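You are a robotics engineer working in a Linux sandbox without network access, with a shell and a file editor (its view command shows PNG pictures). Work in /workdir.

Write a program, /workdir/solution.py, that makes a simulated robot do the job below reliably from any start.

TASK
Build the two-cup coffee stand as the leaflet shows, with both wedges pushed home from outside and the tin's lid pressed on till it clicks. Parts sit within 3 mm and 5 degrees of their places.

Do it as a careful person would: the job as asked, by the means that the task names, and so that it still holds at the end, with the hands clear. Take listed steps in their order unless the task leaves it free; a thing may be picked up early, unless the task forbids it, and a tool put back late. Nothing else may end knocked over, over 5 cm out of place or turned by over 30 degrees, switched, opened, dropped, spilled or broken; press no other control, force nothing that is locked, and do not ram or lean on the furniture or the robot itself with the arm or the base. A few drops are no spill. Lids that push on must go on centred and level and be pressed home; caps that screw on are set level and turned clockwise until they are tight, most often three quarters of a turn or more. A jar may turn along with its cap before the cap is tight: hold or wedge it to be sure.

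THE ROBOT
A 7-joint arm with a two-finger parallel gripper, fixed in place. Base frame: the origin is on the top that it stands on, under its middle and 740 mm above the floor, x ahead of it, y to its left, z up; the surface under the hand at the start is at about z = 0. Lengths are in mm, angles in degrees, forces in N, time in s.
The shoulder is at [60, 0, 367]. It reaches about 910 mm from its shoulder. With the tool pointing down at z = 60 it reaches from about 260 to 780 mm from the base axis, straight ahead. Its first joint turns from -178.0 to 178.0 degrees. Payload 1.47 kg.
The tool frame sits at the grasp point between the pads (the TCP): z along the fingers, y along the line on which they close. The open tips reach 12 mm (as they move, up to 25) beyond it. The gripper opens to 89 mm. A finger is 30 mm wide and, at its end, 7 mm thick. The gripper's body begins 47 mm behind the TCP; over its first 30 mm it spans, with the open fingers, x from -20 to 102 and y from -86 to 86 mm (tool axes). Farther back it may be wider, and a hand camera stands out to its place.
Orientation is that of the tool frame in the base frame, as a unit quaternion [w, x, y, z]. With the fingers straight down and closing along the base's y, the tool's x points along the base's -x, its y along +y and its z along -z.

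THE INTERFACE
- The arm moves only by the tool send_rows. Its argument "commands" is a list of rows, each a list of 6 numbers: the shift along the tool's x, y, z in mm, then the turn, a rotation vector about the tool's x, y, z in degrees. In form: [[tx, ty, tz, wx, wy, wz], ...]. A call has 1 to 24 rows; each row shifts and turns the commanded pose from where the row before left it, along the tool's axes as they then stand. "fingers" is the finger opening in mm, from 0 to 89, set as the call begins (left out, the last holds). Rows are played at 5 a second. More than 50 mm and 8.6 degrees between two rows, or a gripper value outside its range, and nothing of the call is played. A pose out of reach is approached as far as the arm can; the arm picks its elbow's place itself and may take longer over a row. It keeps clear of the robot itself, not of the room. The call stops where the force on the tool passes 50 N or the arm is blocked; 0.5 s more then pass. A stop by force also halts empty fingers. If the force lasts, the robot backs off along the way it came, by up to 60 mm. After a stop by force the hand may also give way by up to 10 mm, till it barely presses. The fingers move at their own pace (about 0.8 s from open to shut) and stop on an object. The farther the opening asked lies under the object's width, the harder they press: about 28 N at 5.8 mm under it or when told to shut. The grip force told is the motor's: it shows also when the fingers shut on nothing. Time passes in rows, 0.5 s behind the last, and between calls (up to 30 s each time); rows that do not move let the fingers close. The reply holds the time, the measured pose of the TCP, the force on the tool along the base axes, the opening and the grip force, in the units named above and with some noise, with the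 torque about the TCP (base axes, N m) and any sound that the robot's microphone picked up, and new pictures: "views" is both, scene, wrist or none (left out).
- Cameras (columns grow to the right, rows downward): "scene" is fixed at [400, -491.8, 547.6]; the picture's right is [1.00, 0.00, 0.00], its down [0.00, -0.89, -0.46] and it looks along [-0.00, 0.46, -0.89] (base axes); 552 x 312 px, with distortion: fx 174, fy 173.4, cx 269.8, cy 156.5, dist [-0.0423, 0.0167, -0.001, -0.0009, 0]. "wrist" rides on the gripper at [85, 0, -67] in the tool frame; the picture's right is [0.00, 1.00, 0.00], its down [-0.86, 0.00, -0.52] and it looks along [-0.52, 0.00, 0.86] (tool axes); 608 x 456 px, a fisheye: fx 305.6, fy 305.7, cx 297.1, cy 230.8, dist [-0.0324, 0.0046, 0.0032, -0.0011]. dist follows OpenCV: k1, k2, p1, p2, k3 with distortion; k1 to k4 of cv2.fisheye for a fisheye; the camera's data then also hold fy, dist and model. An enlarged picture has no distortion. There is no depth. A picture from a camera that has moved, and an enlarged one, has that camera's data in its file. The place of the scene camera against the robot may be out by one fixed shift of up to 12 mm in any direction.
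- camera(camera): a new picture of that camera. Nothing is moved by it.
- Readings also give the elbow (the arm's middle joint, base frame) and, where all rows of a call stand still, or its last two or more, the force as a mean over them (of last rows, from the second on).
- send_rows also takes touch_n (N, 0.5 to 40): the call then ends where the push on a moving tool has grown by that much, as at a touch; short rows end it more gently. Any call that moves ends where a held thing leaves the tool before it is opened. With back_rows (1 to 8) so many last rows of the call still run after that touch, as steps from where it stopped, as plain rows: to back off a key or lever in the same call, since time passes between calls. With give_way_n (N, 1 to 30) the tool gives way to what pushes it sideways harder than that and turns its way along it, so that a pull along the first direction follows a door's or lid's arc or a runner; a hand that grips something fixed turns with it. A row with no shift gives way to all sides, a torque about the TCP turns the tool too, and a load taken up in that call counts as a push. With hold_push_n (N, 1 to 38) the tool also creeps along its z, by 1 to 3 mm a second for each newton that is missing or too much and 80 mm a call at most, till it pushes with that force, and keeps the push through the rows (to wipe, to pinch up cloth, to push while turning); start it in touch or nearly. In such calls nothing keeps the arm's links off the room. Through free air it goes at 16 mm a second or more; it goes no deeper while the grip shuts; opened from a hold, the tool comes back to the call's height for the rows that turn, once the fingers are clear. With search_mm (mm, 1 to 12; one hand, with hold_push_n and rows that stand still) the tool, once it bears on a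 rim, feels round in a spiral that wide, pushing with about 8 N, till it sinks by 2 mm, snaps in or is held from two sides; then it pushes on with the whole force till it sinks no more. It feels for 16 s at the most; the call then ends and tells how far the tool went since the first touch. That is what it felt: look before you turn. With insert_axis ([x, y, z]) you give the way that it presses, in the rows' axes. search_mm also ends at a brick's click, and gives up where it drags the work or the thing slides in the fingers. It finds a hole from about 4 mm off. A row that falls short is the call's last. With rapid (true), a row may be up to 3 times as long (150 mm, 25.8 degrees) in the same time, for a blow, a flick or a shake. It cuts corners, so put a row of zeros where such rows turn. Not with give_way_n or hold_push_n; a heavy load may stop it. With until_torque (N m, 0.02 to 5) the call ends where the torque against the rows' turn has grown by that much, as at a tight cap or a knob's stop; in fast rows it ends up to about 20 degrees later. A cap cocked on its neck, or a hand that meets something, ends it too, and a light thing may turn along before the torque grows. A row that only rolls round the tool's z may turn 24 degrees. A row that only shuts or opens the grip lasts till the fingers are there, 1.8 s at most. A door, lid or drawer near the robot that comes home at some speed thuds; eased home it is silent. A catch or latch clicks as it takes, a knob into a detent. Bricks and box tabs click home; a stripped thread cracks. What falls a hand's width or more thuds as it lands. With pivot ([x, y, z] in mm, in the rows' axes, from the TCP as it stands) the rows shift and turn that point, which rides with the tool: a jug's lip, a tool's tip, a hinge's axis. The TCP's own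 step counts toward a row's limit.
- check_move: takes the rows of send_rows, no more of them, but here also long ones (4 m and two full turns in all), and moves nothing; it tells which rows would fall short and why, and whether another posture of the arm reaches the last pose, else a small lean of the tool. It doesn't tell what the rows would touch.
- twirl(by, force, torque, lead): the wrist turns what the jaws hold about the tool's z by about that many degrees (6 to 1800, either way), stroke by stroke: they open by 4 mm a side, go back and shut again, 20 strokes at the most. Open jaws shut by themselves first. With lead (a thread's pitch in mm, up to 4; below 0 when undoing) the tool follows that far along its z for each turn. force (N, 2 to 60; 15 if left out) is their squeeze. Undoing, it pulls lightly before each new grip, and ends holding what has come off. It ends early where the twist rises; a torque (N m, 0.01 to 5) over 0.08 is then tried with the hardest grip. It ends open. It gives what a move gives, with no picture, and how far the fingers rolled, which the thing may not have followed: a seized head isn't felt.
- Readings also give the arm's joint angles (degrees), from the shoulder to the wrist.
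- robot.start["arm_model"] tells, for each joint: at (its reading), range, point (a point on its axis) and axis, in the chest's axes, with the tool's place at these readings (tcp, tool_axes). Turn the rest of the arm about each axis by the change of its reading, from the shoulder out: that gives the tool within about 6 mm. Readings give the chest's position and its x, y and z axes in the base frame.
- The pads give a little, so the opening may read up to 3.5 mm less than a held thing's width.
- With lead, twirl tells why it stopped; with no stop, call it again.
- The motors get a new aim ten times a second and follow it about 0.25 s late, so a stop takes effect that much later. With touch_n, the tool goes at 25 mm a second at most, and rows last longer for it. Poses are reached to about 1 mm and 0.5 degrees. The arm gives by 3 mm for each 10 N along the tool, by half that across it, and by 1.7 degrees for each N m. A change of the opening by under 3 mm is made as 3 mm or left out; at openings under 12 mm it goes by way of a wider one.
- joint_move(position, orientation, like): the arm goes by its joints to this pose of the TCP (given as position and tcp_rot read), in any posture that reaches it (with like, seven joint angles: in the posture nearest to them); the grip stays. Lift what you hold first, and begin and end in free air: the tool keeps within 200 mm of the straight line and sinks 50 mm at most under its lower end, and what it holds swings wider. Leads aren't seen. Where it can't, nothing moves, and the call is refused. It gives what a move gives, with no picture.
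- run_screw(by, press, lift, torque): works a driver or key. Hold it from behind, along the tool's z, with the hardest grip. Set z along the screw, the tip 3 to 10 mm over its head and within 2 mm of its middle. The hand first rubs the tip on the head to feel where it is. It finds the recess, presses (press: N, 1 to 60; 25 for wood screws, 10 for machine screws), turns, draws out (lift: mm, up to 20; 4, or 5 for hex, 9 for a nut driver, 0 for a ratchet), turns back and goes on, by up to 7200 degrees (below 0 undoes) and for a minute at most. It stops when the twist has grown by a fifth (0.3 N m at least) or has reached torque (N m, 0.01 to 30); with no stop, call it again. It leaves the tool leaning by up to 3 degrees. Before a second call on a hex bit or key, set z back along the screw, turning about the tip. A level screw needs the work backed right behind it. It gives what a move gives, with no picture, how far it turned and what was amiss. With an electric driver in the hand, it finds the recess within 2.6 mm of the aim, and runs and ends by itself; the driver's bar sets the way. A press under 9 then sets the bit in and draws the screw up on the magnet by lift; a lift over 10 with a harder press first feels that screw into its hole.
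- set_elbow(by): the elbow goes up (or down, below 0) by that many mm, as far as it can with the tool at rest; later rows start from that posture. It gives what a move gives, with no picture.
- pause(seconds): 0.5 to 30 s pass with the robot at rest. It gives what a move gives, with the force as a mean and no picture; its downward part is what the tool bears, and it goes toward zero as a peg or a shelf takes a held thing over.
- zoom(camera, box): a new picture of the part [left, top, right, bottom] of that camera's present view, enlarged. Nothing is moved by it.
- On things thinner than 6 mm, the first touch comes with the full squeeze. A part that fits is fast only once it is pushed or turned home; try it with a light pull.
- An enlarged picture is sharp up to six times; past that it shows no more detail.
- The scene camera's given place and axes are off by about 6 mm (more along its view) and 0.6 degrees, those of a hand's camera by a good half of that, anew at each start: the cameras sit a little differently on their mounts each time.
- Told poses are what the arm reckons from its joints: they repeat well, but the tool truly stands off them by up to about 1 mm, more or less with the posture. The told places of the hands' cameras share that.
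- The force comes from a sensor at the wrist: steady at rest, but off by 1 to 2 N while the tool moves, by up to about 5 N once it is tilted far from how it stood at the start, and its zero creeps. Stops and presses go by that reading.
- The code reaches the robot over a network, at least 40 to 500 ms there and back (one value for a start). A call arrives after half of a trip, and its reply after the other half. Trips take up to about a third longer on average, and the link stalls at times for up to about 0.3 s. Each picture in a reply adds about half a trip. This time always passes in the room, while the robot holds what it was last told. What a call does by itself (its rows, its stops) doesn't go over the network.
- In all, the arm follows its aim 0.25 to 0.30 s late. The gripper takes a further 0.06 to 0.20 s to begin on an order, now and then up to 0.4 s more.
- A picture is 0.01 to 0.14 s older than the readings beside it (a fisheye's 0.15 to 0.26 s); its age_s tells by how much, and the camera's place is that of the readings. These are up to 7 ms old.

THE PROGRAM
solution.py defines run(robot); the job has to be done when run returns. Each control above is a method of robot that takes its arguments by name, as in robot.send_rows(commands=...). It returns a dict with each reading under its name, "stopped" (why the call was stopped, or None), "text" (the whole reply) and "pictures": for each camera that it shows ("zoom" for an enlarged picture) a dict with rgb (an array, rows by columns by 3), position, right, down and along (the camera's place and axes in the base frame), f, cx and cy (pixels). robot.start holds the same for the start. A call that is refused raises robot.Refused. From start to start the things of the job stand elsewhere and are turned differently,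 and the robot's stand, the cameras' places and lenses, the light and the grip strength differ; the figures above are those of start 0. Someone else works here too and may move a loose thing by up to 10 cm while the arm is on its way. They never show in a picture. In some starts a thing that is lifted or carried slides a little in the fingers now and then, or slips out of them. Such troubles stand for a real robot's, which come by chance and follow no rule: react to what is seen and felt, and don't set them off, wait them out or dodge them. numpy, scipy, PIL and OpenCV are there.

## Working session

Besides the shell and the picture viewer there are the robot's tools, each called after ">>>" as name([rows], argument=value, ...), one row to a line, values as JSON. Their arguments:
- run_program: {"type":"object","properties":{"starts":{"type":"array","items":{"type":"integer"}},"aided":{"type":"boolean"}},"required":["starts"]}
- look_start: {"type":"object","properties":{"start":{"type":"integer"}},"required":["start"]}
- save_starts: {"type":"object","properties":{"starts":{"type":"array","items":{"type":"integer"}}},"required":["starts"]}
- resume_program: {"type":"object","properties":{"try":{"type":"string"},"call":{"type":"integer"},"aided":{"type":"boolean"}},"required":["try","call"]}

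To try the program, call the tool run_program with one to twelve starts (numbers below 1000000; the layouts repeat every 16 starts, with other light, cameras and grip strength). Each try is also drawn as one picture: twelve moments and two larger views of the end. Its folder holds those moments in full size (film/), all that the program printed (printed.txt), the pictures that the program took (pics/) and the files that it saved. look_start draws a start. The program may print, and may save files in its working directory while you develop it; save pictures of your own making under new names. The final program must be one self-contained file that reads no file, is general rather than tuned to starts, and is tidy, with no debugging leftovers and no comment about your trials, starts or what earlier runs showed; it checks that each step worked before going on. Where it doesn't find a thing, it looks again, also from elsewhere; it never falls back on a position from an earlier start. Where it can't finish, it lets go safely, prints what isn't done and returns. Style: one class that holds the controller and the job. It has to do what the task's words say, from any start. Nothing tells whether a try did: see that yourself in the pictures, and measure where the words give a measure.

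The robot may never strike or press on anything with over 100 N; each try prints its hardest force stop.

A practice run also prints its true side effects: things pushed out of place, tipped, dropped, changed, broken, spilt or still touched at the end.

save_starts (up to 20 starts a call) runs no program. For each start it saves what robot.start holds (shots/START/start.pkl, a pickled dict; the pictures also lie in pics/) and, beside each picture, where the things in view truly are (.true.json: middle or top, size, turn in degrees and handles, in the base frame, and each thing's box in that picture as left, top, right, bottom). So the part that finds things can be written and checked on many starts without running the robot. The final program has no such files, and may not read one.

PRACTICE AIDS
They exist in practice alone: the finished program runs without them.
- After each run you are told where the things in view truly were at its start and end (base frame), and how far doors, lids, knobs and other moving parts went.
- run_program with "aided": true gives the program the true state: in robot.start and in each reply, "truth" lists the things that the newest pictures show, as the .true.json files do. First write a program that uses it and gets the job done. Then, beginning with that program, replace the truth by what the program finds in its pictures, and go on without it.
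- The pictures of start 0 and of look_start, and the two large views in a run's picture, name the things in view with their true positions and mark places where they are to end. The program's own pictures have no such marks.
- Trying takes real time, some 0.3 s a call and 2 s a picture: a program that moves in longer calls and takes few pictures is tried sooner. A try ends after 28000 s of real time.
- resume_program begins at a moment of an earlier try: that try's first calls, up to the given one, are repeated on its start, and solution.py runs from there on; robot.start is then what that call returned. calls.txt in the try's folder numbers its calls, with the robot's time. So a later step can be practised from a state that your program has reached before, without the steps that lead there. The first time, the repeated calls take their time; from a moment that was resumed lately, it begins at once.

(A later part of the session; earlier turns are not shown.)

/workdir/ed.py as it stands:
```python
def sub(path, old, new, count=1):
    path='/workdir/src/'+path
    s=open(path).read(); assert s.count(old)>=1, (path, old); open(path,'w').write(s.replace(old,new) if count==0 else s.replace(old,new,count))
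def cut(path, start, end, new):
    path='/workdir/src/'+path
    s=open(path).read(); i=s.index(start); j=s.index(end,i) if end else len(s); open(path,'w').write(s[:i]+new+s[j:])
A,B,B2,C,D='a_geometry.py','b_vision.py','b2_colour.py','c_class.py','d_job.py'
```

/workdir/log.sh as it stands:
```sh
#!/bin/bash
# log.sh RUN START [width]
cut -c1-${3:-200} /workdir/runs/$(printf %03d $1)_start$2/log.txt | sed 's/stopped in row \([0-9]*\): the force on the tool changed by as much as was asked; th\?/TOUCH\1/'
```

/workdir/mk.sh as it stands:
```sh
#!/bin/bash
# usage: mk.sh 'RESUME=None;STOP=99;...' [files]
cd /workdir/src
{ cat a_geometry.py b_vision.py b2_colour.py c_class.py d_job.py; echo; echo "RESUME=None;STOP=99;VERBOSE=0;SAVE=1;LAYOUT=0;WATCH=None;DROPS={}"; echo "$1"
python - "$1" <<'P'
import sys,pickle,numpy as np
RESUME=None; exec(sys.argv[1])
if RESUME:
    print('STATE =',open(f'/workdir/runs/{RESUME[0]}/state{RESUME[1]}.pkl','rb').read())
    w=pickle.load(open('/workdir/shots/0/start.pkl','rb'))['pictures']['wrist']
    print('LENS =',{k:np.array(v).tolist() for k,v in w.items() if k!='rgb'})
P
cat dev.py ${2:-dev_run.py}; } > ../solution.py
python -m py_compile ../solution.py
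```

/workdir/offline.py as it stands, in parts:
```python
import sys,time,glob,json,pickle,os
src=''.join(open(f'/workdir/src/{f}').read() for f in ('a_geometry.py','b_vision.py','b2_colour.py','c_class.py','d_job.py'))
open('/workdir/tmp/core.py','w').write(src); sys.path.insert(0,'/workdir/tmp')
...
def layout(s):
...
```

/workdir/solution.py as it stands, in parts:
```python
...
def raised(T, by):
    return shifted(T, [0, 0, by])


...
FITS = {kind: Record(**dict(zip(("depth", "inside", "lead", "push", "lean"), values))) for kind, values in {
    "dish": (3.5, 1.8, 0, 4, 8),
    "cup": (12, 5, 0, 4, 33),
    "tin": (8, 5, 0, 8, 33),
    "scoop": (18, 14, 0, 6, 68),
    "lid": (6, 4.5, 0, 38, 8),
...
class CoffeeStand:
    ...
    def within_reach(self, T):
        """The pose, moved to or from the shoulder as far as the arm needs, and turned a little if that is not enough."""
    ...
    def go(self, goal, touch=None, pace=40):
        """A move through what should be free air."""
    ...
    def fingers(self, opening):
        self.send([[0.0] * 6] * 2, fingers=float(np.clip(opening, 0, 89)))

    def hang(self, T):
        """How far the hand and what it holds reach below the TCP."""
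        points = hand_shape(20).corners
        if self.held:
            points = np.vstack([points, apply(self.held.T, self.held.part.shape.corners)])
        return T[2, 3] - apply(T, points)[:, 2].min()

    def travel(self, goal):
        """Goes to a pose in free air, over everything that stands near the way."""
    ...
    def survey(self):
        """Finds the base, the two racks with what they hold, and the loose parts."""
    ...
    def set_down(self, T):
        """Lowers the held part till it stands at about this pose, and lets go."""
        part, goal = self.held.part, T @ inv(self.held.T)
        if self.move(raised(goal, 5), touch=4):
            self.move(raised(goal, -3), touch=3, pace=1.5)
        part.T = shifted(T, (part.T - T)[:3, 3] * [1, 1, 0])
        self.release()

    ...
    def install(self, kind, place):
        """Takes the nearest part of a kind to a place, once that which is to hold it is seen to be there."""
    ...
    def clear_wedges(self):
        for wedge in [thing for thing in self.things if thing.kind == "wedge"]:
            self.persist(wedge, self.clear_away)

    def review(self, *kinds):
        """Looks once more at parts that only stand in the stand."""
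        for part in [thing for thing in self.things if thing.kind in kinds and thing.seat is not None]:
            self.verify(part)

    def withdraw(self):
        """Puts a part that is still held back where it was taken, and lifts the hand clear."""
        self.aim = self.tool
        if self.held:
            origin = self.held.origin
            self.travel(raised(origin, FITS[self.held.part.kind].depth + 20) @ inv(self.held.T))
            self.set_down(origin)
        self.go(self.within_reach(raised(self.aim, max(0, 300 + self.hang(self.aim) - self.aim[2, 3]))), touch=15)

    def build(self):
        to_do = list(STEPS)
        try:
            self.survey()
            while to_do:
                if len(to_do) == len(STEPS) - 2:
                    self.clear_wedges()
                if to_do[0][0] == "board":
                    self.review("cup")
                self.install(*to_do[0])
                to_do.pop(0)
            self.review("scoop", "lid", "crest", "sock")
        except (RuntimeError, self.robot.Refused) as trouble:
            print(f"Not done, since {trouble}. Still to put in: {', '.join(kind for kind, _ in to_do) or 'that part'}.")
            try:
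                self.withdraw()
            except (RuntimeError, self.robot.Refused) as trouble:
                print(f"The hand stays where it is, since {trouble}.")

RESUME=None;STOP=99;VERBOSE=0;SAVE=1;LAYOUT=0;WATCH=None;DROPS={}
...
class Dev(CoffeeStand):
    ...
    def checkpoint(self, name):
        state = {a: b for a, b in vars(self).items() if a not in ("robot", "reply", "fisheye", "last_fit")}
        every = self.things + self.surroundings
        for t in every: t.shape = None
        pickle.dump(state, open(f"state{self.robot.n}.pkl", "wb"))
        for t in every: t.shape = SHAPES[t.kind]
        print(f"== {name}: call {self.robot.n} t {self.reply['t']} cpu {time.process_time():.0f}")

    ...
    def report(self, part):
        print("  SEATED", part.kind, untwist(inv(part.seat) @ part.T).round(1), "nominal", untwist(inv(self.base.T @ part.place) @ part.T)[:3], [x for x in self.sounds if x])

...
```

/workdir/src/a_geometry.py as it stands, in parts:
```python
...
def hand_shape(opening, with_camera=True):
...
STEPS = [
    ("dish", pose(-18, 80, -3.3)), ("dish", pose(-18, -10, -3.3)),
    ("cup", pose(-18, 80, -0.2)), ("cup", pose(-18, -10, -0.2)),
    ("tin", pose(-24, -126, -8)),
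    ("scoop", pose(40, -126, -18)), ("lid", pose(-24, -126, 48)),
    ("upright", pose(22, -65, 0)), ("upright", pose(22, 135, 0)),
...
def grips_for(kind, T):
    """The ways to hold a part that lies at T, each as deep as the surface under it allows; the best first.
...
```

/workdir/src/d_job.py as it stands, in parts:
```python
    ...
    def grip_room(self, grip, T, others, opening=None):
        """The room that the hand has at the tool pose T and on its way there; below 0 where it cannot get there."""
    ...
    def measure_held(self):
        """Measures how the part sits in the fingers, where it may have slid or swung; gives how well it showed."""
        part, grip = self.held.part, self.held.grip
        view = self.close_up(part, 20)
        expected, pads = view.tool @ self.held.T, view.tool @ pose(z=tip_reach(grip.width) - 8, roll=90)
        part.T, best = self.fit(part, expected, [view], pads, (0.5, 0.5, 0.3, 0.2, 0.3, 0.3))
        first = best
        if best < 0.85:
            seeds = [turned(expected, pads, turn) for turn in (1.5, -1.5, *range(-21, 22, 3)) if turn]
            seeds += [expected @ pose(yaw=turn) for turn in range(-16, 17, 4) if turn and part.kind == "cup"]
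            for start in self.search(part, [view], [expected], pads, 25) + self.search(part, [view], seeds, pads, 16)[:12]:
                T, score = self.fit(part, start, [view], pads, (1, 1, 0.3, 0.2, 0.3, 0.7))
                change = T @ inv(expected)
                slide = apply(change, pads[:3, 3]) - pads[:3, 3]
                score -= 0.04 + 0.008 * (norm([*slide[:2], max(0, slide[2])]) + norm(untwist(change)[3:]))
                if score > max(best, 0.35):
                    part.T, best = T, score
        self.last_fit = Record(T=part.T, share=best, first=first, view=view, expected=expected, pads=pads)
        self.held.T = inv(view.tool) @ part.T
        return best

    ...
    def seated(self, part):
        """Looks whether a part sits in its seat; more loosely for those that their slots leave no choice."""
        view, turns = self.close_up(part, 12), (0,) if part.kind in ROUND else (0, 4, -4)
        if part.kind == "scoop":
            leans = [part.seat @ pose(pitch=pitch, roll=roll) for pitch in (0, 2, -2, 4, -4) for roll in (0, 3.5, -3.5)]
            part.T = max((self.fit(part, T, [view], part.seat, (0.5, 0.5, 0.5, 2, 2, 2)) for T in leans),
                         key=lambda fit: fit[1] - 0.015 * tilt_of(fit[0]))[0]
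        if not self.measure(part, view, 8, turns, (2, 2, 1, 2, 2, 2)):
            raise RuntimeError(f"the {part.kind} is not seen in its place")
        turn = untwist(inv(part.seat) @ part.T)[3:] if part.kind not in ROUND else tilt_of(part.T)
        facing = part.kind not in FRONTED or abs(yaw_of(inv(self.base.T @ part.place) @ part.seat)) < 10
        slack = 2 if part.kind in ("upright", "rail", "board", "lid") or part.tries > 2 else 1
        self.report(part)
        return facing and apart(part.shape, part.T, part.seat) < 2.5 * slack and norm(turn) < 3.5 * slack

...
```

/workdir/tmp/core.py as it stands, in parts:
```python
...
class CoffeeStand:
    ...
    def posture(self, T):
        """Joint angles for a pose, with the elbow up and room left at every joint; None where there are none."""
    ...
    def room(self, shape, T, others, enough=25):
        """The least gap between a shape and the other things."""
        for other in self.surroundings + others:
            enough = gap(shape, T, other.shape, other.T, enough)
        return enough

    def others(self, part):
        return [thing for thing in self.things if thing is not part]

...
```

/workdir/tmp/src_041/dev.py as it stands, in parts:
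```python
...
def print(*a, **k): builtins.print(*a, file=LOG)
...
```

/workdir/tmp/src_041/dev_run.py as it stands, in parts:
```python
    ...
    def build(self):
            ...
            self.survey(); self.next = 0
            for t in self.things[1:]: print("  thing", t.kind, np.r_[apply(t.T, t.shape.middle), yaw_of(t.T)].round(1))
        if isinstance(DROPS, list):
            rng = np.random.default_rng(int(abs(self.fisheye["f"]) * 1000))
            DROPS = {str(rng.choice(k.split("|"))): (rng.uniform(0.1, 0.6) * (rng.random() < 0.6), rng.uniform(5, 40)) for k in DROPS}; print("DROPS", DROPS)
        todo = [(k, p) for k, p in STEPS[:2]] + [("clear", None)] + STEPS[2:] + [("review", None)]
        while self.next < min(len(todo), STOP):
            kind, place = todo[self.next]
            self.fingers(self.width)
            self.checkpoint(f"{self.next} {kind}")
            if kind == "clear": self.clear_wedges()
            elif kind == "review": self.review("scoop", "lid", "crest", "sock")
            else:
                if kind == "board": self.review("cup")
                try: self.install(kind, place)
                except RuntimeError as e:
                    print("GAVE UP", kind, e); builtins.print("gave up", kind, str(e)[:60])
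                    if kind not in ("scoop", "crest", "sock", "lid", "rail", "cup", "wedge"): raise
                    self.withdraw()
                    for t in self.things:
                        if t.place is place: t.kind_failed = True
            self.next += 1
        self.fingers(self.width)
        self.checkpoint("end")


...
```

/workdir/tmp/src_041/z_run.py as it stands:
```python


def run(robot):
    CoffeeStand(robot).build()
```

```bash
cd /workdir; for s in 39 12 ; do echo "=== $s"; ./log.sh 43 $s 190 | grep -v "^ v[0-9]* \(base\|full\|wedge\|lid\)" | sed 's/ q\[[^]]*\]//' | head -48; done; cat > tmp/b4.py <<'P'
import sys; sys.path.insert(0,'/workdir')
from offline import *
c=layout(1); b=[t for t in c.things if t.kind=='board'][0]; b.place=STEPS[10][1]
for g in grips_for('board',b.T):
    T=b.T@g.T
    print(g.number,g.lean,g.width,c.grip_room(g,T,c.others(b)), c.posture(T) is not None, c.room(hand_shape(89),T,c.others(b)))
P
python tmp/b4.py
```

```text
=== 39
 cal [ 1.34  1.26 -4.22  0.01  0.16 -0.17] [ 315.39 -250.28   27.8    -0.09    0.      0.  ] 0.92 from [ 317.93 -247.7    27.8     0.19    0.      0.  ]
 v19 board ok 0.89 at [220.4  80.2   0.  -17.3  -0.   -0. ] d [-2.5 -1.3  0.  -0.  -0.  -0.5] TRUE[-0.4 -0.2 -0. ] y0 t0/0
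 grip board #2 lean 25 yaw 163 spin None room 19.7
 v23 board ok 0.93 at [221.   79.7  -0.  -17.2  -0.    0. ] d [ 0.7 -0.3 -0.   0.  -0.   0.1] TRUE[-1.   0.3  0. ] y0 t0/0
 v24 board ok 0.78 at [221.2  79.1  -0.  -17.1  -0.    0. ] d [ 0.4 -0.5 -0.   0.  -0.   0.1] TRUE[-1.2  0.9  0. ] y0 t0/0
 drag spot [240.   150.     0.   -17.14   0.     0.  ] 2.7
   #72 t114.2 send_ {} p[210.3, 82.8, 34.5] F[0.3, -0.2, 0.1] w47.9/0.1  
   #73 t115.8 send_ {'touch_n': 12} p[214.6, 100.7, 35.0] F[-0.8, -1.0, 1.2] w47.9/1.1  
   #74 t117.5 send_ {'touch_n': 12} p[219.8, 118.4, 35.1] F[0.3, -0.8, 0.4] w47.9/0.1  
   #75 t119.1 send_ {'touch_n': 12} p[224.7, 135.9, 35.1] F[-0.1, -1.0, 0.6] w47.9/1.0  
   #76 t120.7 send_ {'touch_n': 12} p[228.8, 154.4, 34.8] F[-0.1, -0.8, 0.7] w47.9/0.3  
   #77 t122.6 send_ {'fingers': 51.0} p[228.8, 154.3, 34.8] F[0.3, -0.2, 0.3] w51.1/0.1  
   #78 t123.7 send_ {'fingers': 53.0} p[228.8, 154.3, 34.8] F[0.4, -0.3, 0.2] w54.0/0.1  
   #79 t125.2 send_ {} p[239.3, 150.8, 57.2] F[0.3, 0.0, 0.2] w54.0/0.0  
   #80 t126.7 send_ {'fingers': 62.0} p[239.3, 150.9, 57.0] F[0.2, -0.2, 0.1] w61.9/0.0  
   #81 t128.1 send_ {} p[261.9, 143.9, 107.4] F[0.3, -0.2, 0.2] w61.9/0.1  
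 grip board #0 lean 0 yaw 163 spin 0 room 9.4
 v25 board ok 0.78 at [245.6 142.3  -0.  -21.9  -0.   -0. ] d [ 7.9 -6.1  0.  -0.  -0.  -4.8] TRUE[-0.6 -0.3  0. ] y0 t0/0
 grip board #0 lean 0 yaw 158 spin 0 room 15.3
 v26 board ok 0.88 at [245.7 142.1  -0.  -21.9  -0.   -0. ] d [ 0.1 -0.1  0.  -0.   0.   0. ] TRUE[-0.7 -0.1  0. ] y0 t0/0
 v27 board ok 0.87 at [245.5 142.2   0.  -22.   -0.    0. ] d [-0.2  0.   0.   0.   0.  -0.1] TRUE[-0.5 -0.2 -0. ] y0 t0/0
   #97 t153.9 send_ {'touch_n': 20} p[231.2, 147.6, 50.5] F[0.1, -0.3, 0.4] w28.8/2.1 stopped in row 4: the held thing left the tool; the commanded pose is now
Traceback (most recent call last):
  File "solution.py", line 1912, in run
    try: d.build()
         ~~~~~~~^^
  File "solution.py", line 1904, in build
    self.pick(part)
    ~~~~~~~~~^^^^^^
  File "solution.py", line 1354, in pick
    self.lift(part)
    ~~~~~~~~~^^^^^^
  File "solution.py", line 1397, in lift
    self.go(raised(self.aim, FITS[part.kind].depth + 10) if in_slot else self.aim @ pose(z=-25), touch=20, pace=8)
    ~~~~~~~^^^^^^^^^^^^^^^^^^^^^^^^^^^^^^^^^^^^^^^^^^^^^^^^^^^^^^^^^^^^^^^^^^^^^^^^^^^^^^^^^^^^^^^^^^^^^^^^^^^^^^^
  File "solution.py", line 869, in go
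    if not self.move(goal, touch, pace):
           ~~~~~~~~~^^^^^^^^^^^^^^^^^^^
  File "solution.py", line 854, in move
    self.send(rows[first:first + 24], **({"touch_n": touch} if touch else {}))
    ~~~~~~~~~^^^^^^^^^^^^^^^^^^^^^^^^^^^^^^^^^^^^^^^^^^^^^^^^^^^^^^^^^^^^^^^^^
  File "solution.py", line 839, in send
    self.carry_along()
    ~~~~~~~~~~~~~~~~^^
  File "solution.py", line 848, in carry_along
    raise RuntimeError(f"the {part.kind} slipped out of the fingers")
RuntimeError: the board slipped out of the fingers

=== 12
 cal [-2.24  3.85 -7.38  0.07  0.11  0.29] [ 315.26 -250.74   27.8    -0.09    0.      0.  ] 0.86 from [ 317.2  -249.94   27.8    -0.12    0.      0.  ]
 v19 board ok 0.79 at [220.1 122.9  -0.  -18.1  -0.    0. ] d [-2.2 -0.8 -0.   0.  -0.  -0.1] TRUE[-1.1  0.1  0. ] y0 t0/0
   REFUSED joint_move it found no way there; nothing moved [ 145. -212.  287.] [-68. -40.   0. 156.  -0.  73.  -0.]
 grip board #2 lean 25 yaw 162 spin None room 20.1
 v23 board ok 0.85 at [220.2 122.6  -0.  -18.1  -0.    0. ] d [ 0.2 -0.3 -0.   0.  -0.   0.1] TRUE[-1.2  0.4  0. ] y0 t0/0
 v24 board ok 0.67 at [220.8 122.3  -0.  -18.4  -0.    0. ] d [ 0.7 -0.1 -0.   0.  -0.  -0.3] TRUE[-1.8  0.7  0. ] y0 t0/0
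 drag spot [220.   240.     0.   -18.37   0.     0.  ] 1.3
   #74 t127.6 send_ {} p[210.1, 125.9, 34.6] F[-0.5, 0.2, -0.6] w48.0/0.1  
   #75 t129.9 send_ {'touch_n': 12} p[209.8, 154.8, 35.3] F[-1.0, -0.6, 1.7] w48.0/0.8  
   #76 t131.3 send_ {'touch_n': 12} p[209.3, 160.9, 35.4] F[-0.2, -0.1, -0.1] w48.0/0.1 stopped in row 2: the force on the tool changed by as much as was asked
   #77 t133.2 send_ {'touch_n': 12} p[209.4, 176.8, 35.6] F[0.1, 0.2, -0.4] w48.0/0.1 stopped in row 3: the force on the tool changed by as much as was asked; 
   #78 t136.3 send_ {'touch_n': 12} p[210.3, 224.4, 35.6] F[1.0, 2.2, 3.2] w47.2/2.6 TOUCH6
   #79 t138.6 send_ {'fingers': 50.300000000000004} p[209.4, 222.9, 35.0] F[0.6, 0.3, 0.9] w50.8/0.5  
   #80 t139.9 send_ {'fingers': 53.0} p[209.3, 222.9, 34.9] F[-0.2, 0.2, -0.3] w53.6/0.0  
   #81 t141.6 send_ {} p[219.2, 219.5, 56.9] F[-0.3, 0.3, 0.0] w53.6/0.0  
   #82 t143.0 send_ {'fingers': 62.0} p[219.1, 219.5, 56.9] F[-0.1, 0.1, -0.1] w61.6/0.1  
   #83 t144.7 send_ {} p[241.1, 211.8, 106.9] F[-0.1, 0.3, -0.2] w61.6/0.0  
 grip board #2 lean 25 yaw 162 spin None room 19.2
 v25 board ok 0.75 at [230.5 211.4  -0.  -27.3  -0.    0. ] d [11.1 -6.  -0.  -0.  -0.  -8.9] TRUE[-1.5  0.6  0. ] y0 t0/0
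 grip board #0 lean 0 yaw 153 spin 0 room 1.5
 v26 board ok 0.83 at [230.  211.4  -0.  -27.1  -0.    0. ] d [-0.4 -0.1 -0.  -0.  -0.   0.2] TRUE[-1.   0.6  0. ] y0 t0/0
   #96 t169.1 send_ {'touch_n': 4} p[216.7, 219.0, 34.9] F[-0.3, 0.1, 1.5] w62.0/0.5 TOUCH1
FIND AGAIN board [230.05 211.44  -0.   -27.09  -0.     0.  ] near [230.05 211.44   7.  ]
 make_out v[27, 28] board at [230. 211.   7.] 1 -> 0.05 [228.3 214.9  -0.  -27.4  -0.    0. ]  TRUE[-14.3  78.1   0. ] y-2 t0/0 cpu 1
 make_out v[30, 31] board at [216. 296.   7.] 209 -> 0.95 [214.5 293.5  -0.9 -29.3   0.2  -0.4]  TRUE[-0.5 -0.5  0.9] y0 t0/0 cpu 8
FOUND [214.45 293.46  -0.88 -29.29   0.16  -0.44]
 grip board #0 lean 0 yaw 151 spin 0 room 10.1
 v32 board ok 0.84 at [215.1 293.3  -0.9 -29.    0.2  -0.4] d [ 0.7  0.2  0.  -0.  -0.   0.3] TRUE[-1.2 -0.3  0.9] y0 t0/0
 v33 board ok 0.64 at [214.7 292.9  -0.9 -29.2   0.2  -0.4] d [-0.1 -0.6 -0.   0.   0.  -0.2] TRUE[-0.8  0.1  0.9] y0 t0/0
   #127 t227.6 send_ {} p[202.2, 302.1, 111.1] F[0.2, 0.3, -0.4] w30.4/1.6 stopped in row 4: the held thing left the tool; the commanded pose is now t 
Traceback (most recent call last):
  File "solution.py", line 1912, in run
    try: d.build()
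         ~~~~~~~^^
  File "solution.py", line 1904, in build
    self.pick(part)
    ~~~~~~~~~^^^^^^
  File "solution.py", line 1354, in pick
    self.lift(part)
    ~~~~~~~~~^^^^^^
  File "solution.py", line 1398, in lift
    self.go(self.within_reach(self.aim @ pose(z=-60)), pace=25)
    ~~~~~~~^^^^^^^^^^^^^^^^^^^^^^^^^^^^^^^^^^^^^^^^^^^^^^^^^^^^
  File "solution.py", line 869, in go
    if not self.move(goal, touch, pace):
           ~~~~~~~~~^^^^^^^^^^^^^^^^^^^
  File "solution.py", line 854, in move
    self.send(rows[first:first + 24], **({"touch_n": touch} if touch else {}))
0 0 46 -1 False -2.152367919720888
1 0 46 -1 False -24.15236791969673
2 25 46 21.330933297935502 True 19.71695934046639
4 35 46 14.990139715399891 True 22.113719906201545
3 25 46 -1 False -53.16409400420844
6 45 46 -1 True -8.179038691506946
5 35 46 -1 False -54.612219041349945
7 45 46 -1 False -51.56917310334971
8 15 87 23.475682956835712 True 23.475682956835712
16 15 87 17.073083914290336 True 17.073083914290336
10 25 87 9.590327872174576 True 9.590327872174576
9 15 87 -1 False -24.85404526380553
18 25 87 -1.6700535418754754 True 1.0607922326864667
12 35 87 -1 True -3.227660640718824
17 15 87 -1 False -24.85404526380553
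11 25 87 -1 False -39.65389578120697
14 42 87 -1 True -25.429883851631917
20 35 87 -1 True -12.21346039695751
19 25 87 -1 False -28.87947764233401
13 35 87 -1 False -54.52233695901954
22 42 87 -1 True -36.66945129519188
15 42 87 -1 False -54.42679095337861
21 35 87 -1 False -52.05876795104328
23 42 87 -1 False -54.54468916325904
```

```bash
cd /workdir; tail -8 runs/043_start39/calls.txt | cut -c1-250; tail -8 runs/043_start12/calls.txt| cut -c1-250; grep -l "board slipped" runs/*/log.txt; grep -c "grip board #0" runs/0[234]*/log.txt | grep -v ":0" | wc -l; grep -h "slipped out" runs/0[234]*/log.txt | grep TROUBLE | awk '{print $5}' | sort | uniq -c
```

```text
90 142.5 s send_rows
91 142.7 s zoom
92 144.8 s check_move
93 148.2 s send_rows
94 150.1 s send_rows
95 150.3 s zoom
96 152.4 s send_rows
97 153.9 s send_rows
119 213.1 s zoom
120 215.3 s check_move
121 218.8 s send_rows
122 220.8 s send_rows
123 221.2 s zoom
124 223.6 s send_rows
125 225.6 s send_rows
126 227.6 s send_rows
runs/035_start20/log.txt
runs/043_start12/log.txt
runs/043_start39/log.txt
39
      1 board
      8 collar
      8 crest
      7 cup
      6 dish
      7 scoop
      3 sock
      1 upright
      2 wedge
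```

View /workdir/runs/043_start39/film.png

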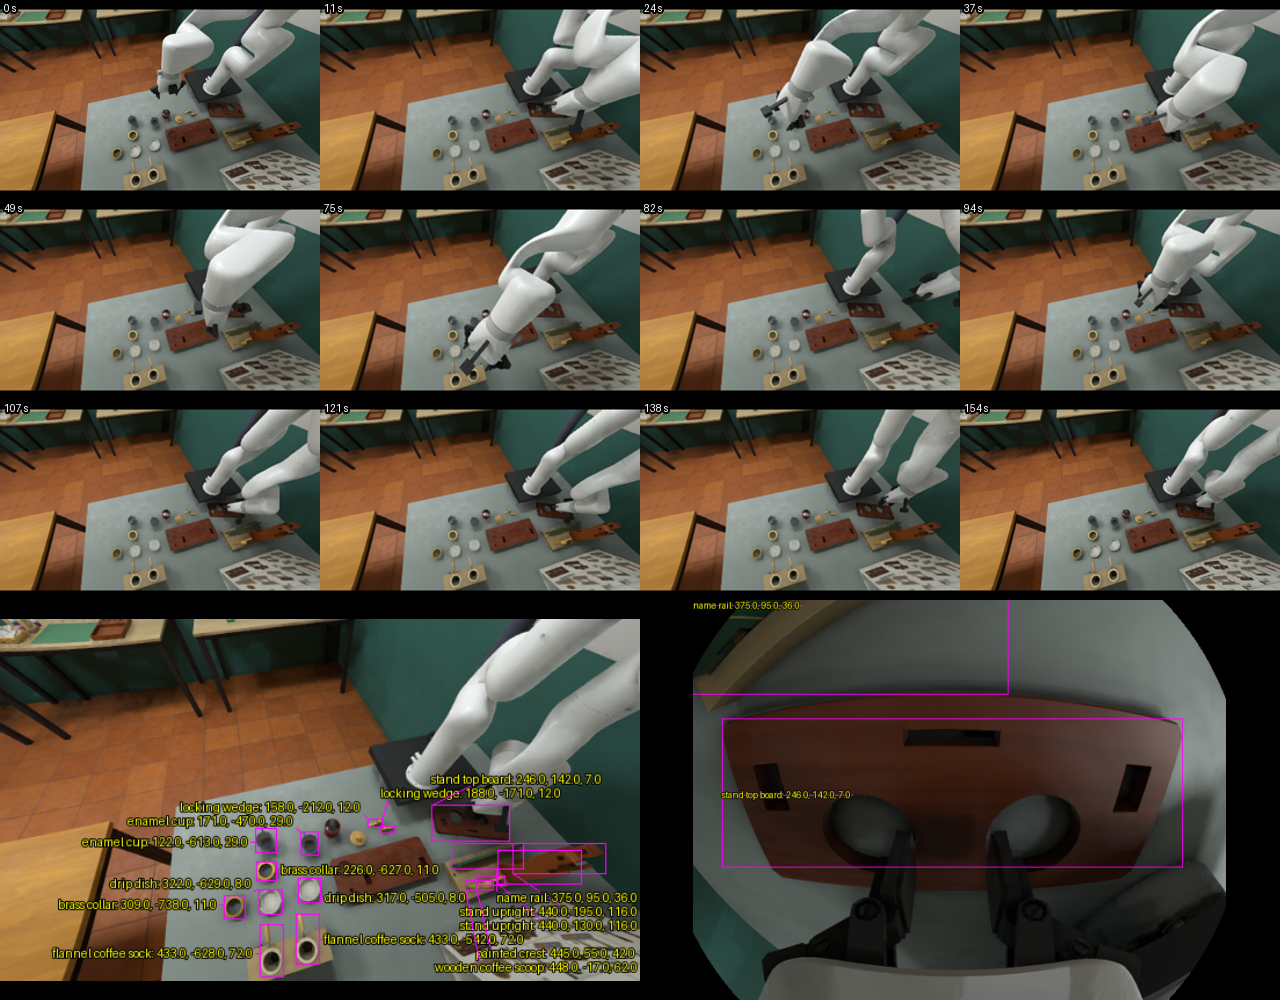

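```bash
cd /workdir; cat > final.py <<'P'
"""Makes solution.py from the sources, without the development hooks."""
import re
s=''.join(open(f'/workdir/src/{f}').read() for f in ('a_geometry.py','b_vision.py','b2_colour.py','c_class.py','d_job.py','z_run.py'))
s=re.sub(r'^ *self\.last_fit = .*\n','',s,flags=re.M)
s=s.replace('        first = best\n','').replace('        self.report(part)\n','')
assert 'last_fit' not in s and 'PRESS' not in s and 'report' not in s
open('/workdir/solution.py','w').write(s)
P
python final.py; python -m py_compile solution.py; wc solution.py; awk 'length>120{print NR": "length}' solution.py | wc -l; python -m pyflakes solution.py 2>&1 | head; time python offline.py
```

```text
 1741 11327 91050 solution.py
41
python3.13: No module named pyflakes
0 wedge[#486 l30 r3->117,-530 1s] wedge[#0 l0 r12->181,-410 0s] board[#2 l25 r25->250,140 0s] collar[#215 l-38 r19->300,-560 4s] sock(#1 l-12 r7) 9s
1 wedge[#480 l22 r16->119,-550 1s] wedge[#0 l0 r23->197,-410 1s] board[#2 l25 r21->260,140 0s] sock(#1 l-12 r7) 5s
2 wedge[#24 l38 r10->174,-411 0s] wedge[#0 l0 r17->239,-510 0s] board[#2 l25 r23->260,130 0s] collar[#157 l-12 r25->200,-600 1s] collar[#79 l-12 r25->160,-600 1s] sock(#1 l-12 r7) 5s
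3 wedge[#24 l38 r8->176,-391 0s] wedge[#0 l0 r17->215,-509 0s] board[#2 l25 r25->250,150 0s] collar[#105 l-12 r25->200,-600 0s] collar[#293 l-38 r9->300,-560 3s] sock(#1 l-12 r7) 9s
4 wedge[#24 l38 r10->282,-490 0s] wedge[#39 l0 r4->163,-410 1s] board[#2 l25 r25->270,120 0s] collar[#159 l-22 r15->260,-580 1s] collar[#157 l-12 r25->200,-600 1s] sock(#1 l-12 r7) 7s
5 wedge[#213 l30 r14->294,-392 0s] wedge[#78 l0 r13->220,-490 0s] board[#2 l25 r25->230,230 1s] sock(#2 l12 r11) 5s
6 wedge[#6 l12 r4->280,-490 0s] board[#2 l25 r25->260,140 0s] collar[#157 l-12 r9->260,-580 1s] collar[#157 l-12 r25->200,-600 1s] sock(#1 l-12 r7) 7s
7 wedge[#468 l0 r17->280,-490 0s] wedge[#0 l0 r18->120,-410 1s] board[#2 l25 r25->250,170 0s] collar[#107 l-22 r25->260,-580 1s] sock(#1 l-12 r7) 6s
8 wedge[#213 l30 r18->176,-391 0s] wedge[#0 l0 r16->238,-510 0s] collar[#287 l-12 r16->260,-580 1s] collar[#157 l-12 r25->200,-600 1s] sock(#1 l-12 r7) 6s
9 wedge[#51 l22 r10->265,-491 0s] board[#2 l25 r25->250,150 1s] collar[#159 l-22 r15->260,-580 1s] collar[#105 l-12 r25->200,-600 1s] sock(#1 l-12 r7) 6s
10 wedge[#480 l22 r11->121,-390 0s] wedge[#0 l0 r17->277,-510 0s] board[#2 l25 r25->250,150 0s] collar[#291 l-30 r15->260,-580 3s] collar[#53 l-12 r25->180,-600 1s] sock(#1 l-12 r7) 8s
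11 wedge[#12 l22 r11->132,-394 0s] wedge[#0 l0 r15->260,-510 0s] board[#2 l25 r25->260,140 0s] collar[#157 l-12 r25->260,-580 1s] sock(#1 l-12 r7) 5s
12 wedge[#486 l30 r9->124,-391 0s] wedge[#39 l0 r18->83,-510 0s] board[#2 l25 r25->250,170 0s] collar[#157 l-12 r25->200,-600 1s] sock(#1 l-12 r7) 5s
13 wedge[#486 l30 r11->190,-399 2s] board[#2 l25 r25->260,130 0s] wedge(#39 l0 r25) collar[#79 l-12 r25->200,-600 1s] sock(#1 l-12 r7) 7s
14 wedge[#24 l38 r6->180,-390 0s] wedge[#51 l22 r13->211,-505 0s] board[#2 l25 r25->250,150 0s] collar[#105 l-12 r25->180,-600 1s] collar[#159 l-22 r12->260,-580 1s] sock(#1 l-12 r7) 6s
15 wedge[#207 l22 r13->179,-390 0s] wedge[#0 l0 r15->199,-510 0s] board[#2 l25 r24->240,160 0s] collar[#157 l-12 r25->180,-600 1s] sock(#1 l-12 r7) 5s
real	1m43.469s
user	1m45.355s
sys	0m0.099s
```

>>> run_program(starts=[42,43,44,45,46,47])

```text
start 42: the program ran to its end; ended at 1377 s after 822 calls; force stops 0; side effects: none; picture: runs/044_start42/film.png
truly, at the start (base frame, mm): drip dish middle [293.0, -472.0, 8.0], turned -100.0 degrees; enamel cup middle [169.0, -500.0, 29.0], turned -80.0 degrees; stand upright middle [440.0, 195.0, 116.0], turned -90.0 degrees; locking wedge middle [132.0, -154.0, 12.0], turned -68.0 degrees; brass collar middle [184.0, -715.0, 11.0], turned -68.0 degrees; flannel coffee sock middle [433.0, -542.0, 72.0], turned -90.0 degrees; drip dish middle [286.0, -611.0, 8.0], turned -87.0 degrees; enamel cup middle [126.0, -614.0, 29.0], turned -60.0 degrees; stand upright middle [440.0, 130.0, 116.0], turned -90.0 degrees; locking wedge middle [203.0, -187.0, 12.0], turned 73.0 degrees; brass collar middle [353.0, -721.0, 11.0], turned -104.0 degrees; flannel coffee sock middle [433.0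, -628.0, 72.0], turned -90.0 degrees; name rail middle [375.0, 95.0, 36.0], turned -90.0 degrees; stand top board middle [250.0, 107.0, 7.0], turned -79.0 degrees; painted crest middle [445.0, 55.0, 42.0], turned -90.0 degrees; wooden coffee scoop middle [448.0, -17.0, 62.0], turned -90.0 degrees
truly, at the end (base frame, mm): drip dish middle [297.0, -170.0, 32.0], turned -95.0 degrees; enamel cup middle [286.0, -171.0, 57.0], turned -89.0 degrees; stand upright middle [337.0, -115.0, 120.0], turned -90.0 degrees; locking wedge middle [328.0, -314.0, 215.0], turned 90.0 degrees; brass collar middle [297.0, -261.0, 200.0], turned -43.0 degrees; flannel coffee sock middle [270.0, -171.0, 173.0], turned -90.0 degrees; drip dish middle [298.0, -261.0, 32.0], turned -92.0 degrees; enamel cup middle [286.0, -261.0, 57.0], turned -90.0 degrees; stand upright middle [337.0, -315.0, 120.0], turned -90.0 degrees; locking wedge middle [328.0, -116.0, 215.0], turned -90.0 degrees; brass collar middle [297.0, -171.0, 200.0], turned -75.0 degrees; flannel coffee sock middle [269.0, -261.0, 173.0], turned -90.0 degrees; name rail middle [353.0, -215.0, 164.0], turned -90.0 degrees; stand top board middle [312.0, -215.0, 195.0], turned -90.0 degrees; painted crest middle [350.0, -215.0, 220.0], turned -90.0 degrees; wooden coffee scoop middle [358.0, -376.0, 66.0], turned -90.0 degrees

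start 43: the program ran to its end; ended at 1410 s after 858 calls; force stops 1, the hardest at 50 N; side effects: none; picture: runs/044_start43/film.png
truly, at the start (base frame, mm): drip dish middle [299.0, -488.0, 8.0], turned -70.0 degrees; enamel cup middle [168.0, -510.0, 29.0], turned -67.0 degrees; stand upright middle [440.0, 195.0, 116.0], turned -90.0 degrees; locking wedge middle [143.0, -185.0, 12.0], turned -66.0 degrees; brass collar middle [161.0, -698.0, 11.0], turned -104.0 degrees; flannel coffee sock middle [433.0, -542.0, 72.0], turned -90.0 degrees; drip dish middle [279.0, -605.0, 8.0], turned -84.0 degrees; enamel cup middle [173.0, -605.0, 29.0], turned -110.0 degrees; stand upright middle [440.0, 130.0, 116.0], turned -90.0 degrees; locking wedge middle [205.0, -206.0, 12.0], turned 88.0 degrees; brass collar middle [311.0, -707.0, 11.0], turned -97.0 degrees; flannel coffee sock middle [433.0, -628.0, 72.0], turned -90.0 degrees; name rail middle [375.0, 95.0, 36.0], turned -90.0 degrees; stand top board middle [247.0, 101.0, 7.0], turned -83.0 degrees; painted crest middle [445.0, 55.0, 42.0], turned -90.0 degrees; wooden coffee scoop middle [448.0, -17.0, 62.0], turned -90.0 degrees
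truly, at the end (base frame, mm): stand upright middle [337.0, -115.0, 120.0], turned -90.0 degrees; locking wedge middle [328.0, -314.0, 215.0], turned 89.0 degrees; brass collar middle [298.0, -260.0, 200.0], turned -75.0 degrees; flannel coffee sock middle [270.0, -171.0, 173.0], turned -90.0 degrees; stand upright middle [337.0, -315.0, 120.0], turned -91.0 degrees; locking wedge middle [328.0, -116.0, 215.0], turned -90.0 degrees; brass collar middle [298.0, -171.0, 200.0], turned -75.0 degrees; flannel coffee sock middle [271.0, -260.0, 173.0], turned -90.0 degrees; name rail middle [354.0, -215.0, 164.0], turned -90.0 degrees; stand top board middle [313.0, -215.0, 195.0], turned -90.0 degrees; painted crest middle [351.0, -215.0, 220.0], turned -90.0 degrees; wooden coffee scoop middle [358.0, -376.0, 66.0], turned -90.0 degrees; small coffee tin middle [291.0, -377.0, 51.0], turned -87.0 degrees; coffee tin lid middle [291.0, -377.0, 90.0], turned -45.0 degrees; coffee stand base middle [315.0, -250.0, 14.0], turned -90.0 degrees

start 44: the program ran to its end; ended at 1125 s after 784 calls; force stops 0; side effects: none; picture: runs/044_start44/film.png
truly, at the start (base frame, mm): drip dish middle [322.0, -479.0, 8.0], turned -87.0 degrees; enamel cup middle [193.0, -511.0, 29.0], turned -76.0 degrees; stand upright middle [440.0, 195.0, 116.0], turned -90.0 degrees; locking wedge middle [117.0, -148.0, 12.0], turned -112.0 degrees; brass collar middle [104.0, -691.0, 11.0], turned -70.0 degrees; flannel coffee sock middle [433.0, -542.0, 72.0], turned -90.0 degrees; drip dish middle [295.0, -574.0, 8.0], turned -100.0 degrees; enamel cup middle [148.0, -596.0, 29.0], turned -89.0 degrees; stand upright middle [440.0, 130.0, 116.0], turned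 -90.0 degrees; locking wedge middle [183.0, -200.0, 12.0], turned 107.0 degrees; brass collar middle [251.0, -705.0, 11.0], turned -112.0 degrees; flannel coffee sock middle [433.0, -628.0, 72.0], turned -90.0 degrees; name rail middle [375.0, 95.0, 36.0], turned -90.0 degrees; stand top board middle [219.0, 123.0, 7.0], turned -108.0 degrees; painted crest middle [445.0, 55.0, 42.0], turned -90.0 degrees; wooden coffee scoop middle [448.0, -17.0, 62.0], turned -90.0 degrees
truly, at the end (base frame, mm): drip dish middle [297.0, -170.0, 32.0], turned -90.0 degrees; enamel cup middle [286.0, -170.0, 57.0], turned -89.0 degrees; stand upright middle [337.0, -115.0, 120.0], turned -90.0 degrees; locking wedge middle [328.0, -115.0, 215.0], turned -90.0 degrees; brass collar middle [297.0, -260.0, 200.0], turned -43.0 degrees; flannel coffee sock middle [271.0, -170.0, 173.0], turned -90.0 degrees; drip dish middle [298.0, -261.0, 32.0], turned -101.0 degrees; enamel cup middle [286.0, -260.0, 57.0], turned -90.0 degrees; stand upright middle [337.0, -315.0, 120.0], turned -90.0 degrees; locking wedge middle [328.0, -314.0, 215.0], turned 90.0 degrees; brass collar middle [297.0, -171.0, 200.0], turned -54.0 degrees; flannel coffee sock middle [269.0, -261.0, 173.0], turned -90.0 degrees; name rail middle [353.0, -215.0, 164.0], turned -90.0 degrees; stand top board middle [312.0, -215.0, 195.0], turned -90.0 degrees; painted crest middle [351.0, -215.0, 220.0], turned -90.0 degrees; wooden coffee scoop middle [357.0, -376.0, 66.0], turned -90.0 degrees

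start 45: the program ran to its end; ended at 1218 s after 813 calls; force stops 0; side effects: none; picture: runs/044_start45/film.png
truly, at the start (base frame, mm): drip dish middle [320.0, -499.0, 8.0], turned -95.0 degrees; enamel cup middle [223.0, -474.0, 29.0], turned -101.0 degrees; stand upright middle [440.0, 195.0, 116.0], turned -90.0 degrees; locking wedge middle [177.0, -135.0, 12.0], turned -83.0 degrees; brass collar middle [109.0, -639.0, 11.0], turned -112.0 degrees; flannel coffee sock middle [433.0, -542.0, 72.0], turned -90.0 degrees; drip dish middle [290.0, -591.0, 8.0], turned -95.0 degrees; enamel cup middle [108.0, -494.0, 29.0], turned -117.0 degrees; stand upright middle [440.0, 130.0, 116.0], turned -90.0 degrees; locking wedge middle [146.0, -215.0, 12.0], turned 93.0 degrees; brass collar middle [204.0, -707.0, 11.0], turned -73.0 degrees; flannel coffee sock middle [433.0, -628.0, 72.0], turned -90.0 degrees; name rail middle [375.0, 95.0, 36.0], turned -90.0 degrees; stand top board middle [216.0, 112.0, 7.0], turned -98.0 degrees; painted crest middle [445.0, 55.0, 42.0], turned -90.0 degrees; wooden coffee scoop middle [448.0, -17.0, 62.0], turned -90.0 degrees
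truly, at the end (base frame, mm): stand upright middle [337.0, -115.0, 120.0], turned -90.0 degrees; locking wedge middle [328.0, -314.0, 215.0], turned 90.0 degrees; brass collar middle [298.0, -170.0, 200.0], turned 6.0 degrees; flannel coffee sock middle [271.0, -170.0, 173.0], turned -90.0 degrees; drip dish middle [297.0, -261.0, 32.0], turned -93.0 degrees; enamel cup middle [286.0, -261.0, 57.0], turned -90.0 degrees; stand upright middle [337.0, -315.0, 120.0], turned -90.0 degrees; locking wedge middle [328.0, -116.0, 215.0], turned -90.0 degrees; brass collar middle [298.0, -260.0, 200.0], turned 51.0 degrees; flannel coffee sock middle [270.0, -260.0, 173.0], turned -90.0 degrees; name rail middle [353.0, -215.0, 164.0], turned -90.0 degrees; stand top board middle [313.0, -215.0, 195.0], turned -90.0 degrees; painted crest middle [352.0, -215.0, 220.0], turned -90.0 degrees; wooden coffee scoop middle [358.0, -376.0, 66.0], turned -90.0 degrees; small coffee tin middle [291.0, -377.0, 51.0], turned -124.0 degrees; coffee tin lid middle [291.0, -377.0, 90.0], turned -67.0 degrees

start 46: the program ran to its end; ended at 1238 s after 877 calls; force stops 0; side effects: none; picture: runs/044_start46/film.png
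truly, at the start (base frame, mm): drip dish middle [206.0, -501.0, 8.0], turned -121.0 degrees; enamel cup middle [88.0, -468.0, 29.0], turned -108.0 degrees; stand upright middle [440.0, 195.0, 116.0], turned -90.0 degrees; locking wedge middle [157.0, -159.0, 12.0], turned -91.0 degrees; brass collar middle [188.0, -711.0, 11.0], turned -89.0 degrees; flannel coffee sock middle [433.0, -542.0, 72.0], turned -90.0 degrees; drip dish middle [312.0, -501.0, 8.0], turned -80.0 degrees; enamel cup middle [144.0, -608.0, 29.0], turned -91.0 degrees; stand upright middle [440.0, 130.0, 116.0], turned -90.0 degrees; locking wedge middle [199.0, -165.0, 12.0], turned 60.0 degrees; brass collar middle [337.0, -733.0, 11.0], turned -82.0 degrees; flannel coffee sock middle [433.0, -628.0, 72.0], turned -90.0 degrees; name rail middle [375.0, 95.0, 36.0], turned -90.0 degrees; stand top board middle [221.0, 117.0, 7.0], turned -79.0 degrees; painted crest middle [445.0, 55.0, 42.0], turned -90.0 degrees; wooden coffee scoop middle [448.0, -17.0, 62.0], turned -90.0 degrees
truly, at the end (base frame, mm): stand upright middle [337.0, -115.0, 120.0], turned -90.0 degrees; locking wedge middle [328.0, -115.0, 215.0], turned -90.0 degrees; brass collar middle [298.0, -170.0, 200.0], turned 62.0 degrees; flannel coffee sock middle [271.0, -170.0, 173.0], turned -90.0 degrees; stand upright middle [337.0, -315.0, 120.0], turned -90.0 degrees; locking wedge middle [328.0, -314.0, 215.0], turned 90.0 degrees; brass collar middle [298.0, -260.0, 200.0], turned -60.0 degrees; flannel coffee sock middle [270.0, -260.0, 173.0], turned -90.0 degrees; name rail middle [354.0, -215.0, 164.0], turned -90.0 degrees; stand top board middle [313.0, -215.0, 195.0], turned -90.0 degrees; painted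 crest middle [352.0, -216.0, 220.0], turned -90.0 degrees; wooden coffee scoop middle [358.0, -376.0, 66.0], turned -90.0 degrees; small coffee tin middle [291.0, -377.0, 51.0], turned -110.0 degrees; coffee tin lid middle [291.0, -377.0, 90.0], turned -38.0 degrees; coffee stand base middle [315.0, -250.0, 14.0], turned -90.0 degrees

start 47: the program ran to its end; ended at 1476 s after 900 calls; force stops 0; side effects: none; picture: runs/044_start47/film.png
truly, at the start (base frame, mm): drip dish middle [321.0, -486.0, 8.0], turned -90.0 degrees; enamel cup middle [79.0, -367.0, 29.0], turned -65.0 degrees; stand upright middle [440.0, 195.0, 116.0], turned -90.0 degrees; locking wedge middle [173.0, -106.0, 12.0], turned -83.0 degrees; brass collar middle [187.0, -724.0, 11.0], turned -121.0 degrees; flannel coffee sock middle [433.0, -542.0, 72.0], turned -90.0 degrees; drip dish middle [322.0, -579.0, 8.0], turned -86.0 degrees; enamel cup middle [94.0, -577.0, 29.0], turned -83.0 degrees; stand upright middle [440.0, 130.0, 116.0], turned -90.0 degrees; locking wedge middle [177.0, -214.0, 12.0], turned 86.0 degrees; brass collar middle [216.0, -617.0, 11.0], turned -63.0 degrees; flannel coffee sock middle [433.0, -628.0, 72.0], turned -90.0 degrees; name rail middle [375.0, 95.0, 36.0], turned -90.0 degrees; stand top board middle [207.0, 125.0, 7.0], turned -88.0 degrees; painted crest middle [445.0, 55.0, 42.0], turned -90.0 degrees; wooden coffee scoop middle [448.0, -17.0, 62.0], turned -90.0 degrees
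truly, at the end (base frame, mm): drip dish middle [297.0, -170.0, 32.0], turned -62.0 degrees; enamel cup middle [287.0, -171.0, 57.0], turned -90.0 degrees; stand upright middle [337.0, -115.0, 120.0], turned -90.0 degrees; locking wedge middle [328.0, -314.0, 215.0], turned 90.0 degrees; brass collar middle [297.0, -261.0, 200.0], turned -30.0 degrees; flannel coffee sock middle [271.0, -172.0, 173.0], turned -90.0 degrees; drip dish middle [298.0, -260.0, 32.0], turned -91.0 degrees; enamel cup middle [286.0, -260.0, 57.0], turned -90.0 degrees; stand upright middle [337.0, -315.0, 120.0], turned -90.0 degrees; locking wedge middle [328.0, -115.0, 215.0], turned -90.0 degrees; brass collar middle [297.0, -170.0, 200.0], turned -63.0 degrees; flannel coffee sock middle [271.0, -262.0, 173.0], turned -90.0 degrees; name rail middle [353.0, -215.0, 164.0], turned -90.0 degrees; stand top board middle [312.0, -215.0, 195.0], turned -90.0 degrees; painted crest middle [351.0, -215.0, 220.0], turned -90.0 degrees; wooden coffee scoop middle [357.0, -376.0, 66.0], turned -90.0 degrees
Trying again, since the cup slipped out of the fingers.
Trying again, since the board slipped out of the fingers.
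Trying again, since the board slipped out of the fingers.
```

```bash
cd /workdir; ls runs/044_start47 runs/044_start47/film; ls runs/044_start47/pics | wc -l; du -sh runs/044_start47; df -h . | tail -1; head -5 runs/044_start43/calls.txt; grep -v "send_rows$\|zoom$\|joint_move$\|check_move$\|camera$" runs/044_start43/calls.txt | head
```

```text
runs/044_start47:
calls.txt
film
film.png
pics
printed.txt
solution.py

runs/044_start47/film:
00_0s.png
01_35s.png
02_105s.png
03_151s.png
04_237s.png
05_332s.png
06_522s.png
07_713s.png
08_880s.png
09_1031s.png
10_1274s.png
11_1476s.png
348
88M	runs/044_start47
/dev/vda        252G  5.0G   77G   7% /
1 1.1 s send_rows
2 2.5 s send_rows
3 6.3 s joint_move
4 7.5 s send_rows
5 7.8 s camera
```

View /workdir/runs/044_start47/film.png

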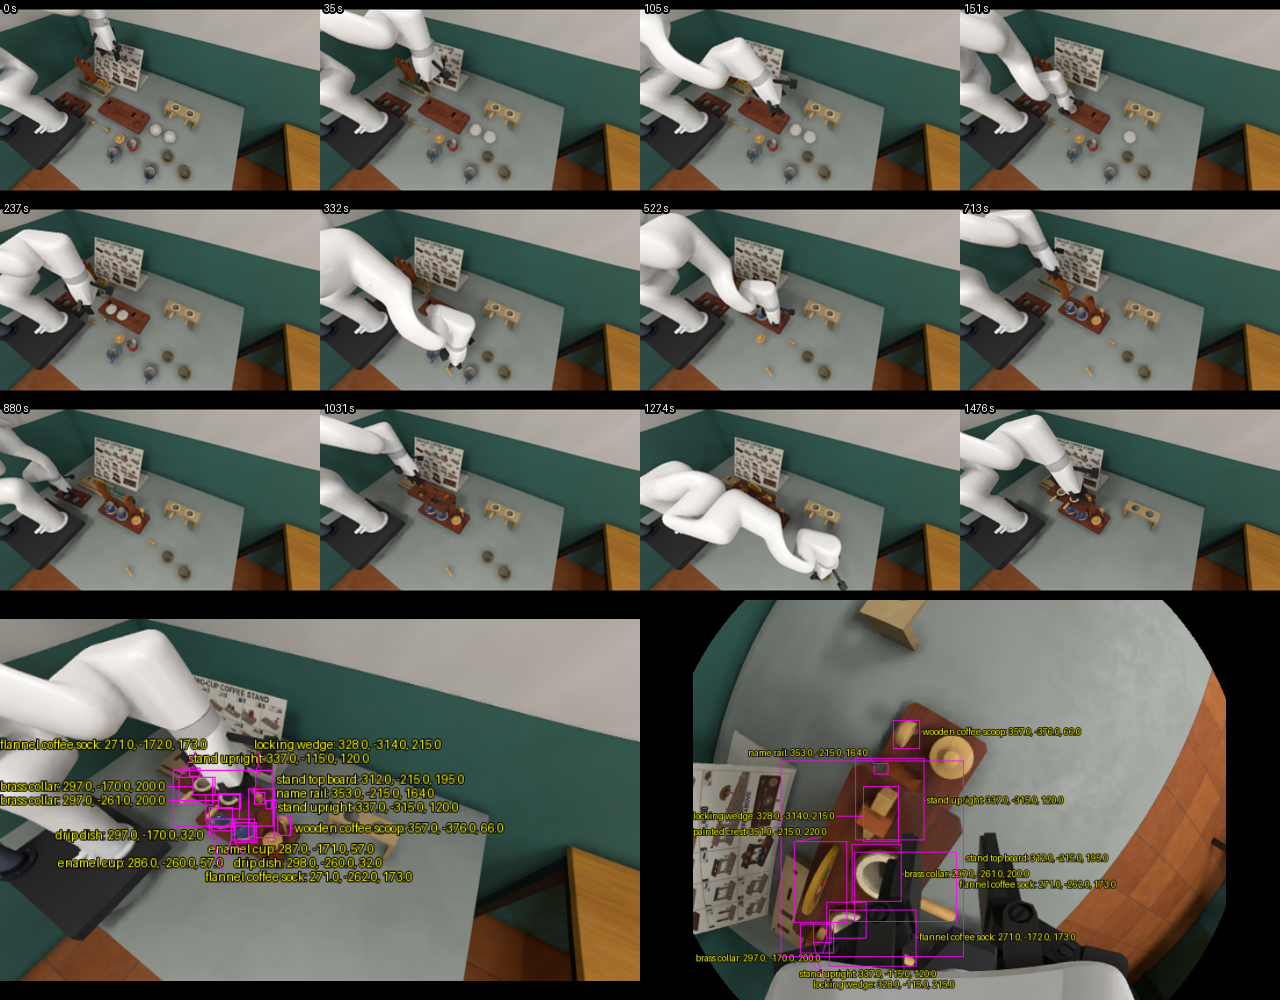

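```bash
cd /workdir; cp solution.py tmp/solution_044.py; cp -r src tmp/src_044; rm -rf runs/044_*/pics; python - <<'P'
from ed import *
cut(D,"    def withdraw(self):",None,'''    def withdraw(self):
        """Puts a part that is still held back where it was taken, and lifts the hand well clear."""
        self.aim = self.tool
        if self.held:
            origin = self.held.origin
            self.travel(raised(origin, FITS[self.held.part.kind].depth + 20) @ inv(self.held.T))
            self.set_down(origin)
        self.go(self.within_reach(raised(self.aim, max(0, 380 + self.hang(self.aim) - self.aim[2, 3]))), touch=15)

    def build(self):
        to_do = list(STEPS)
        try:
            self.survey()
            while to_do:
                if len(to_do) == len(STEPS) - 2:
                    self.clear_wedges()
                if to_do[0][0] == "board":
                    self.review("cup")
                self.install(*to_do[0])
                to_do.pop(0)
            self.review("scoop", "lid", "crest", "sock")
        except Exception as trouble:
            print(f"Not done, since {trouble}. Still to put in: {', '.join(kind for kind, _ in to_do) or 'that part'}.")
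        try:
            self.withdraw()
        except (RuntimeError, self.robot.Refused) as trouble:
            print(f"The hand stays where it is, since {trouble}.")
''')
sub('dev_run.py','''        self.fingers(self.width)
        self.checkpoint("end")''','''        self.withdraw()
        self.checkpoint("end")''')
P
./mk.sh 'SAVE=1;DROPS=["tin|lid","upright","board|wedge","sock"]'
```

```text
(no output)
```

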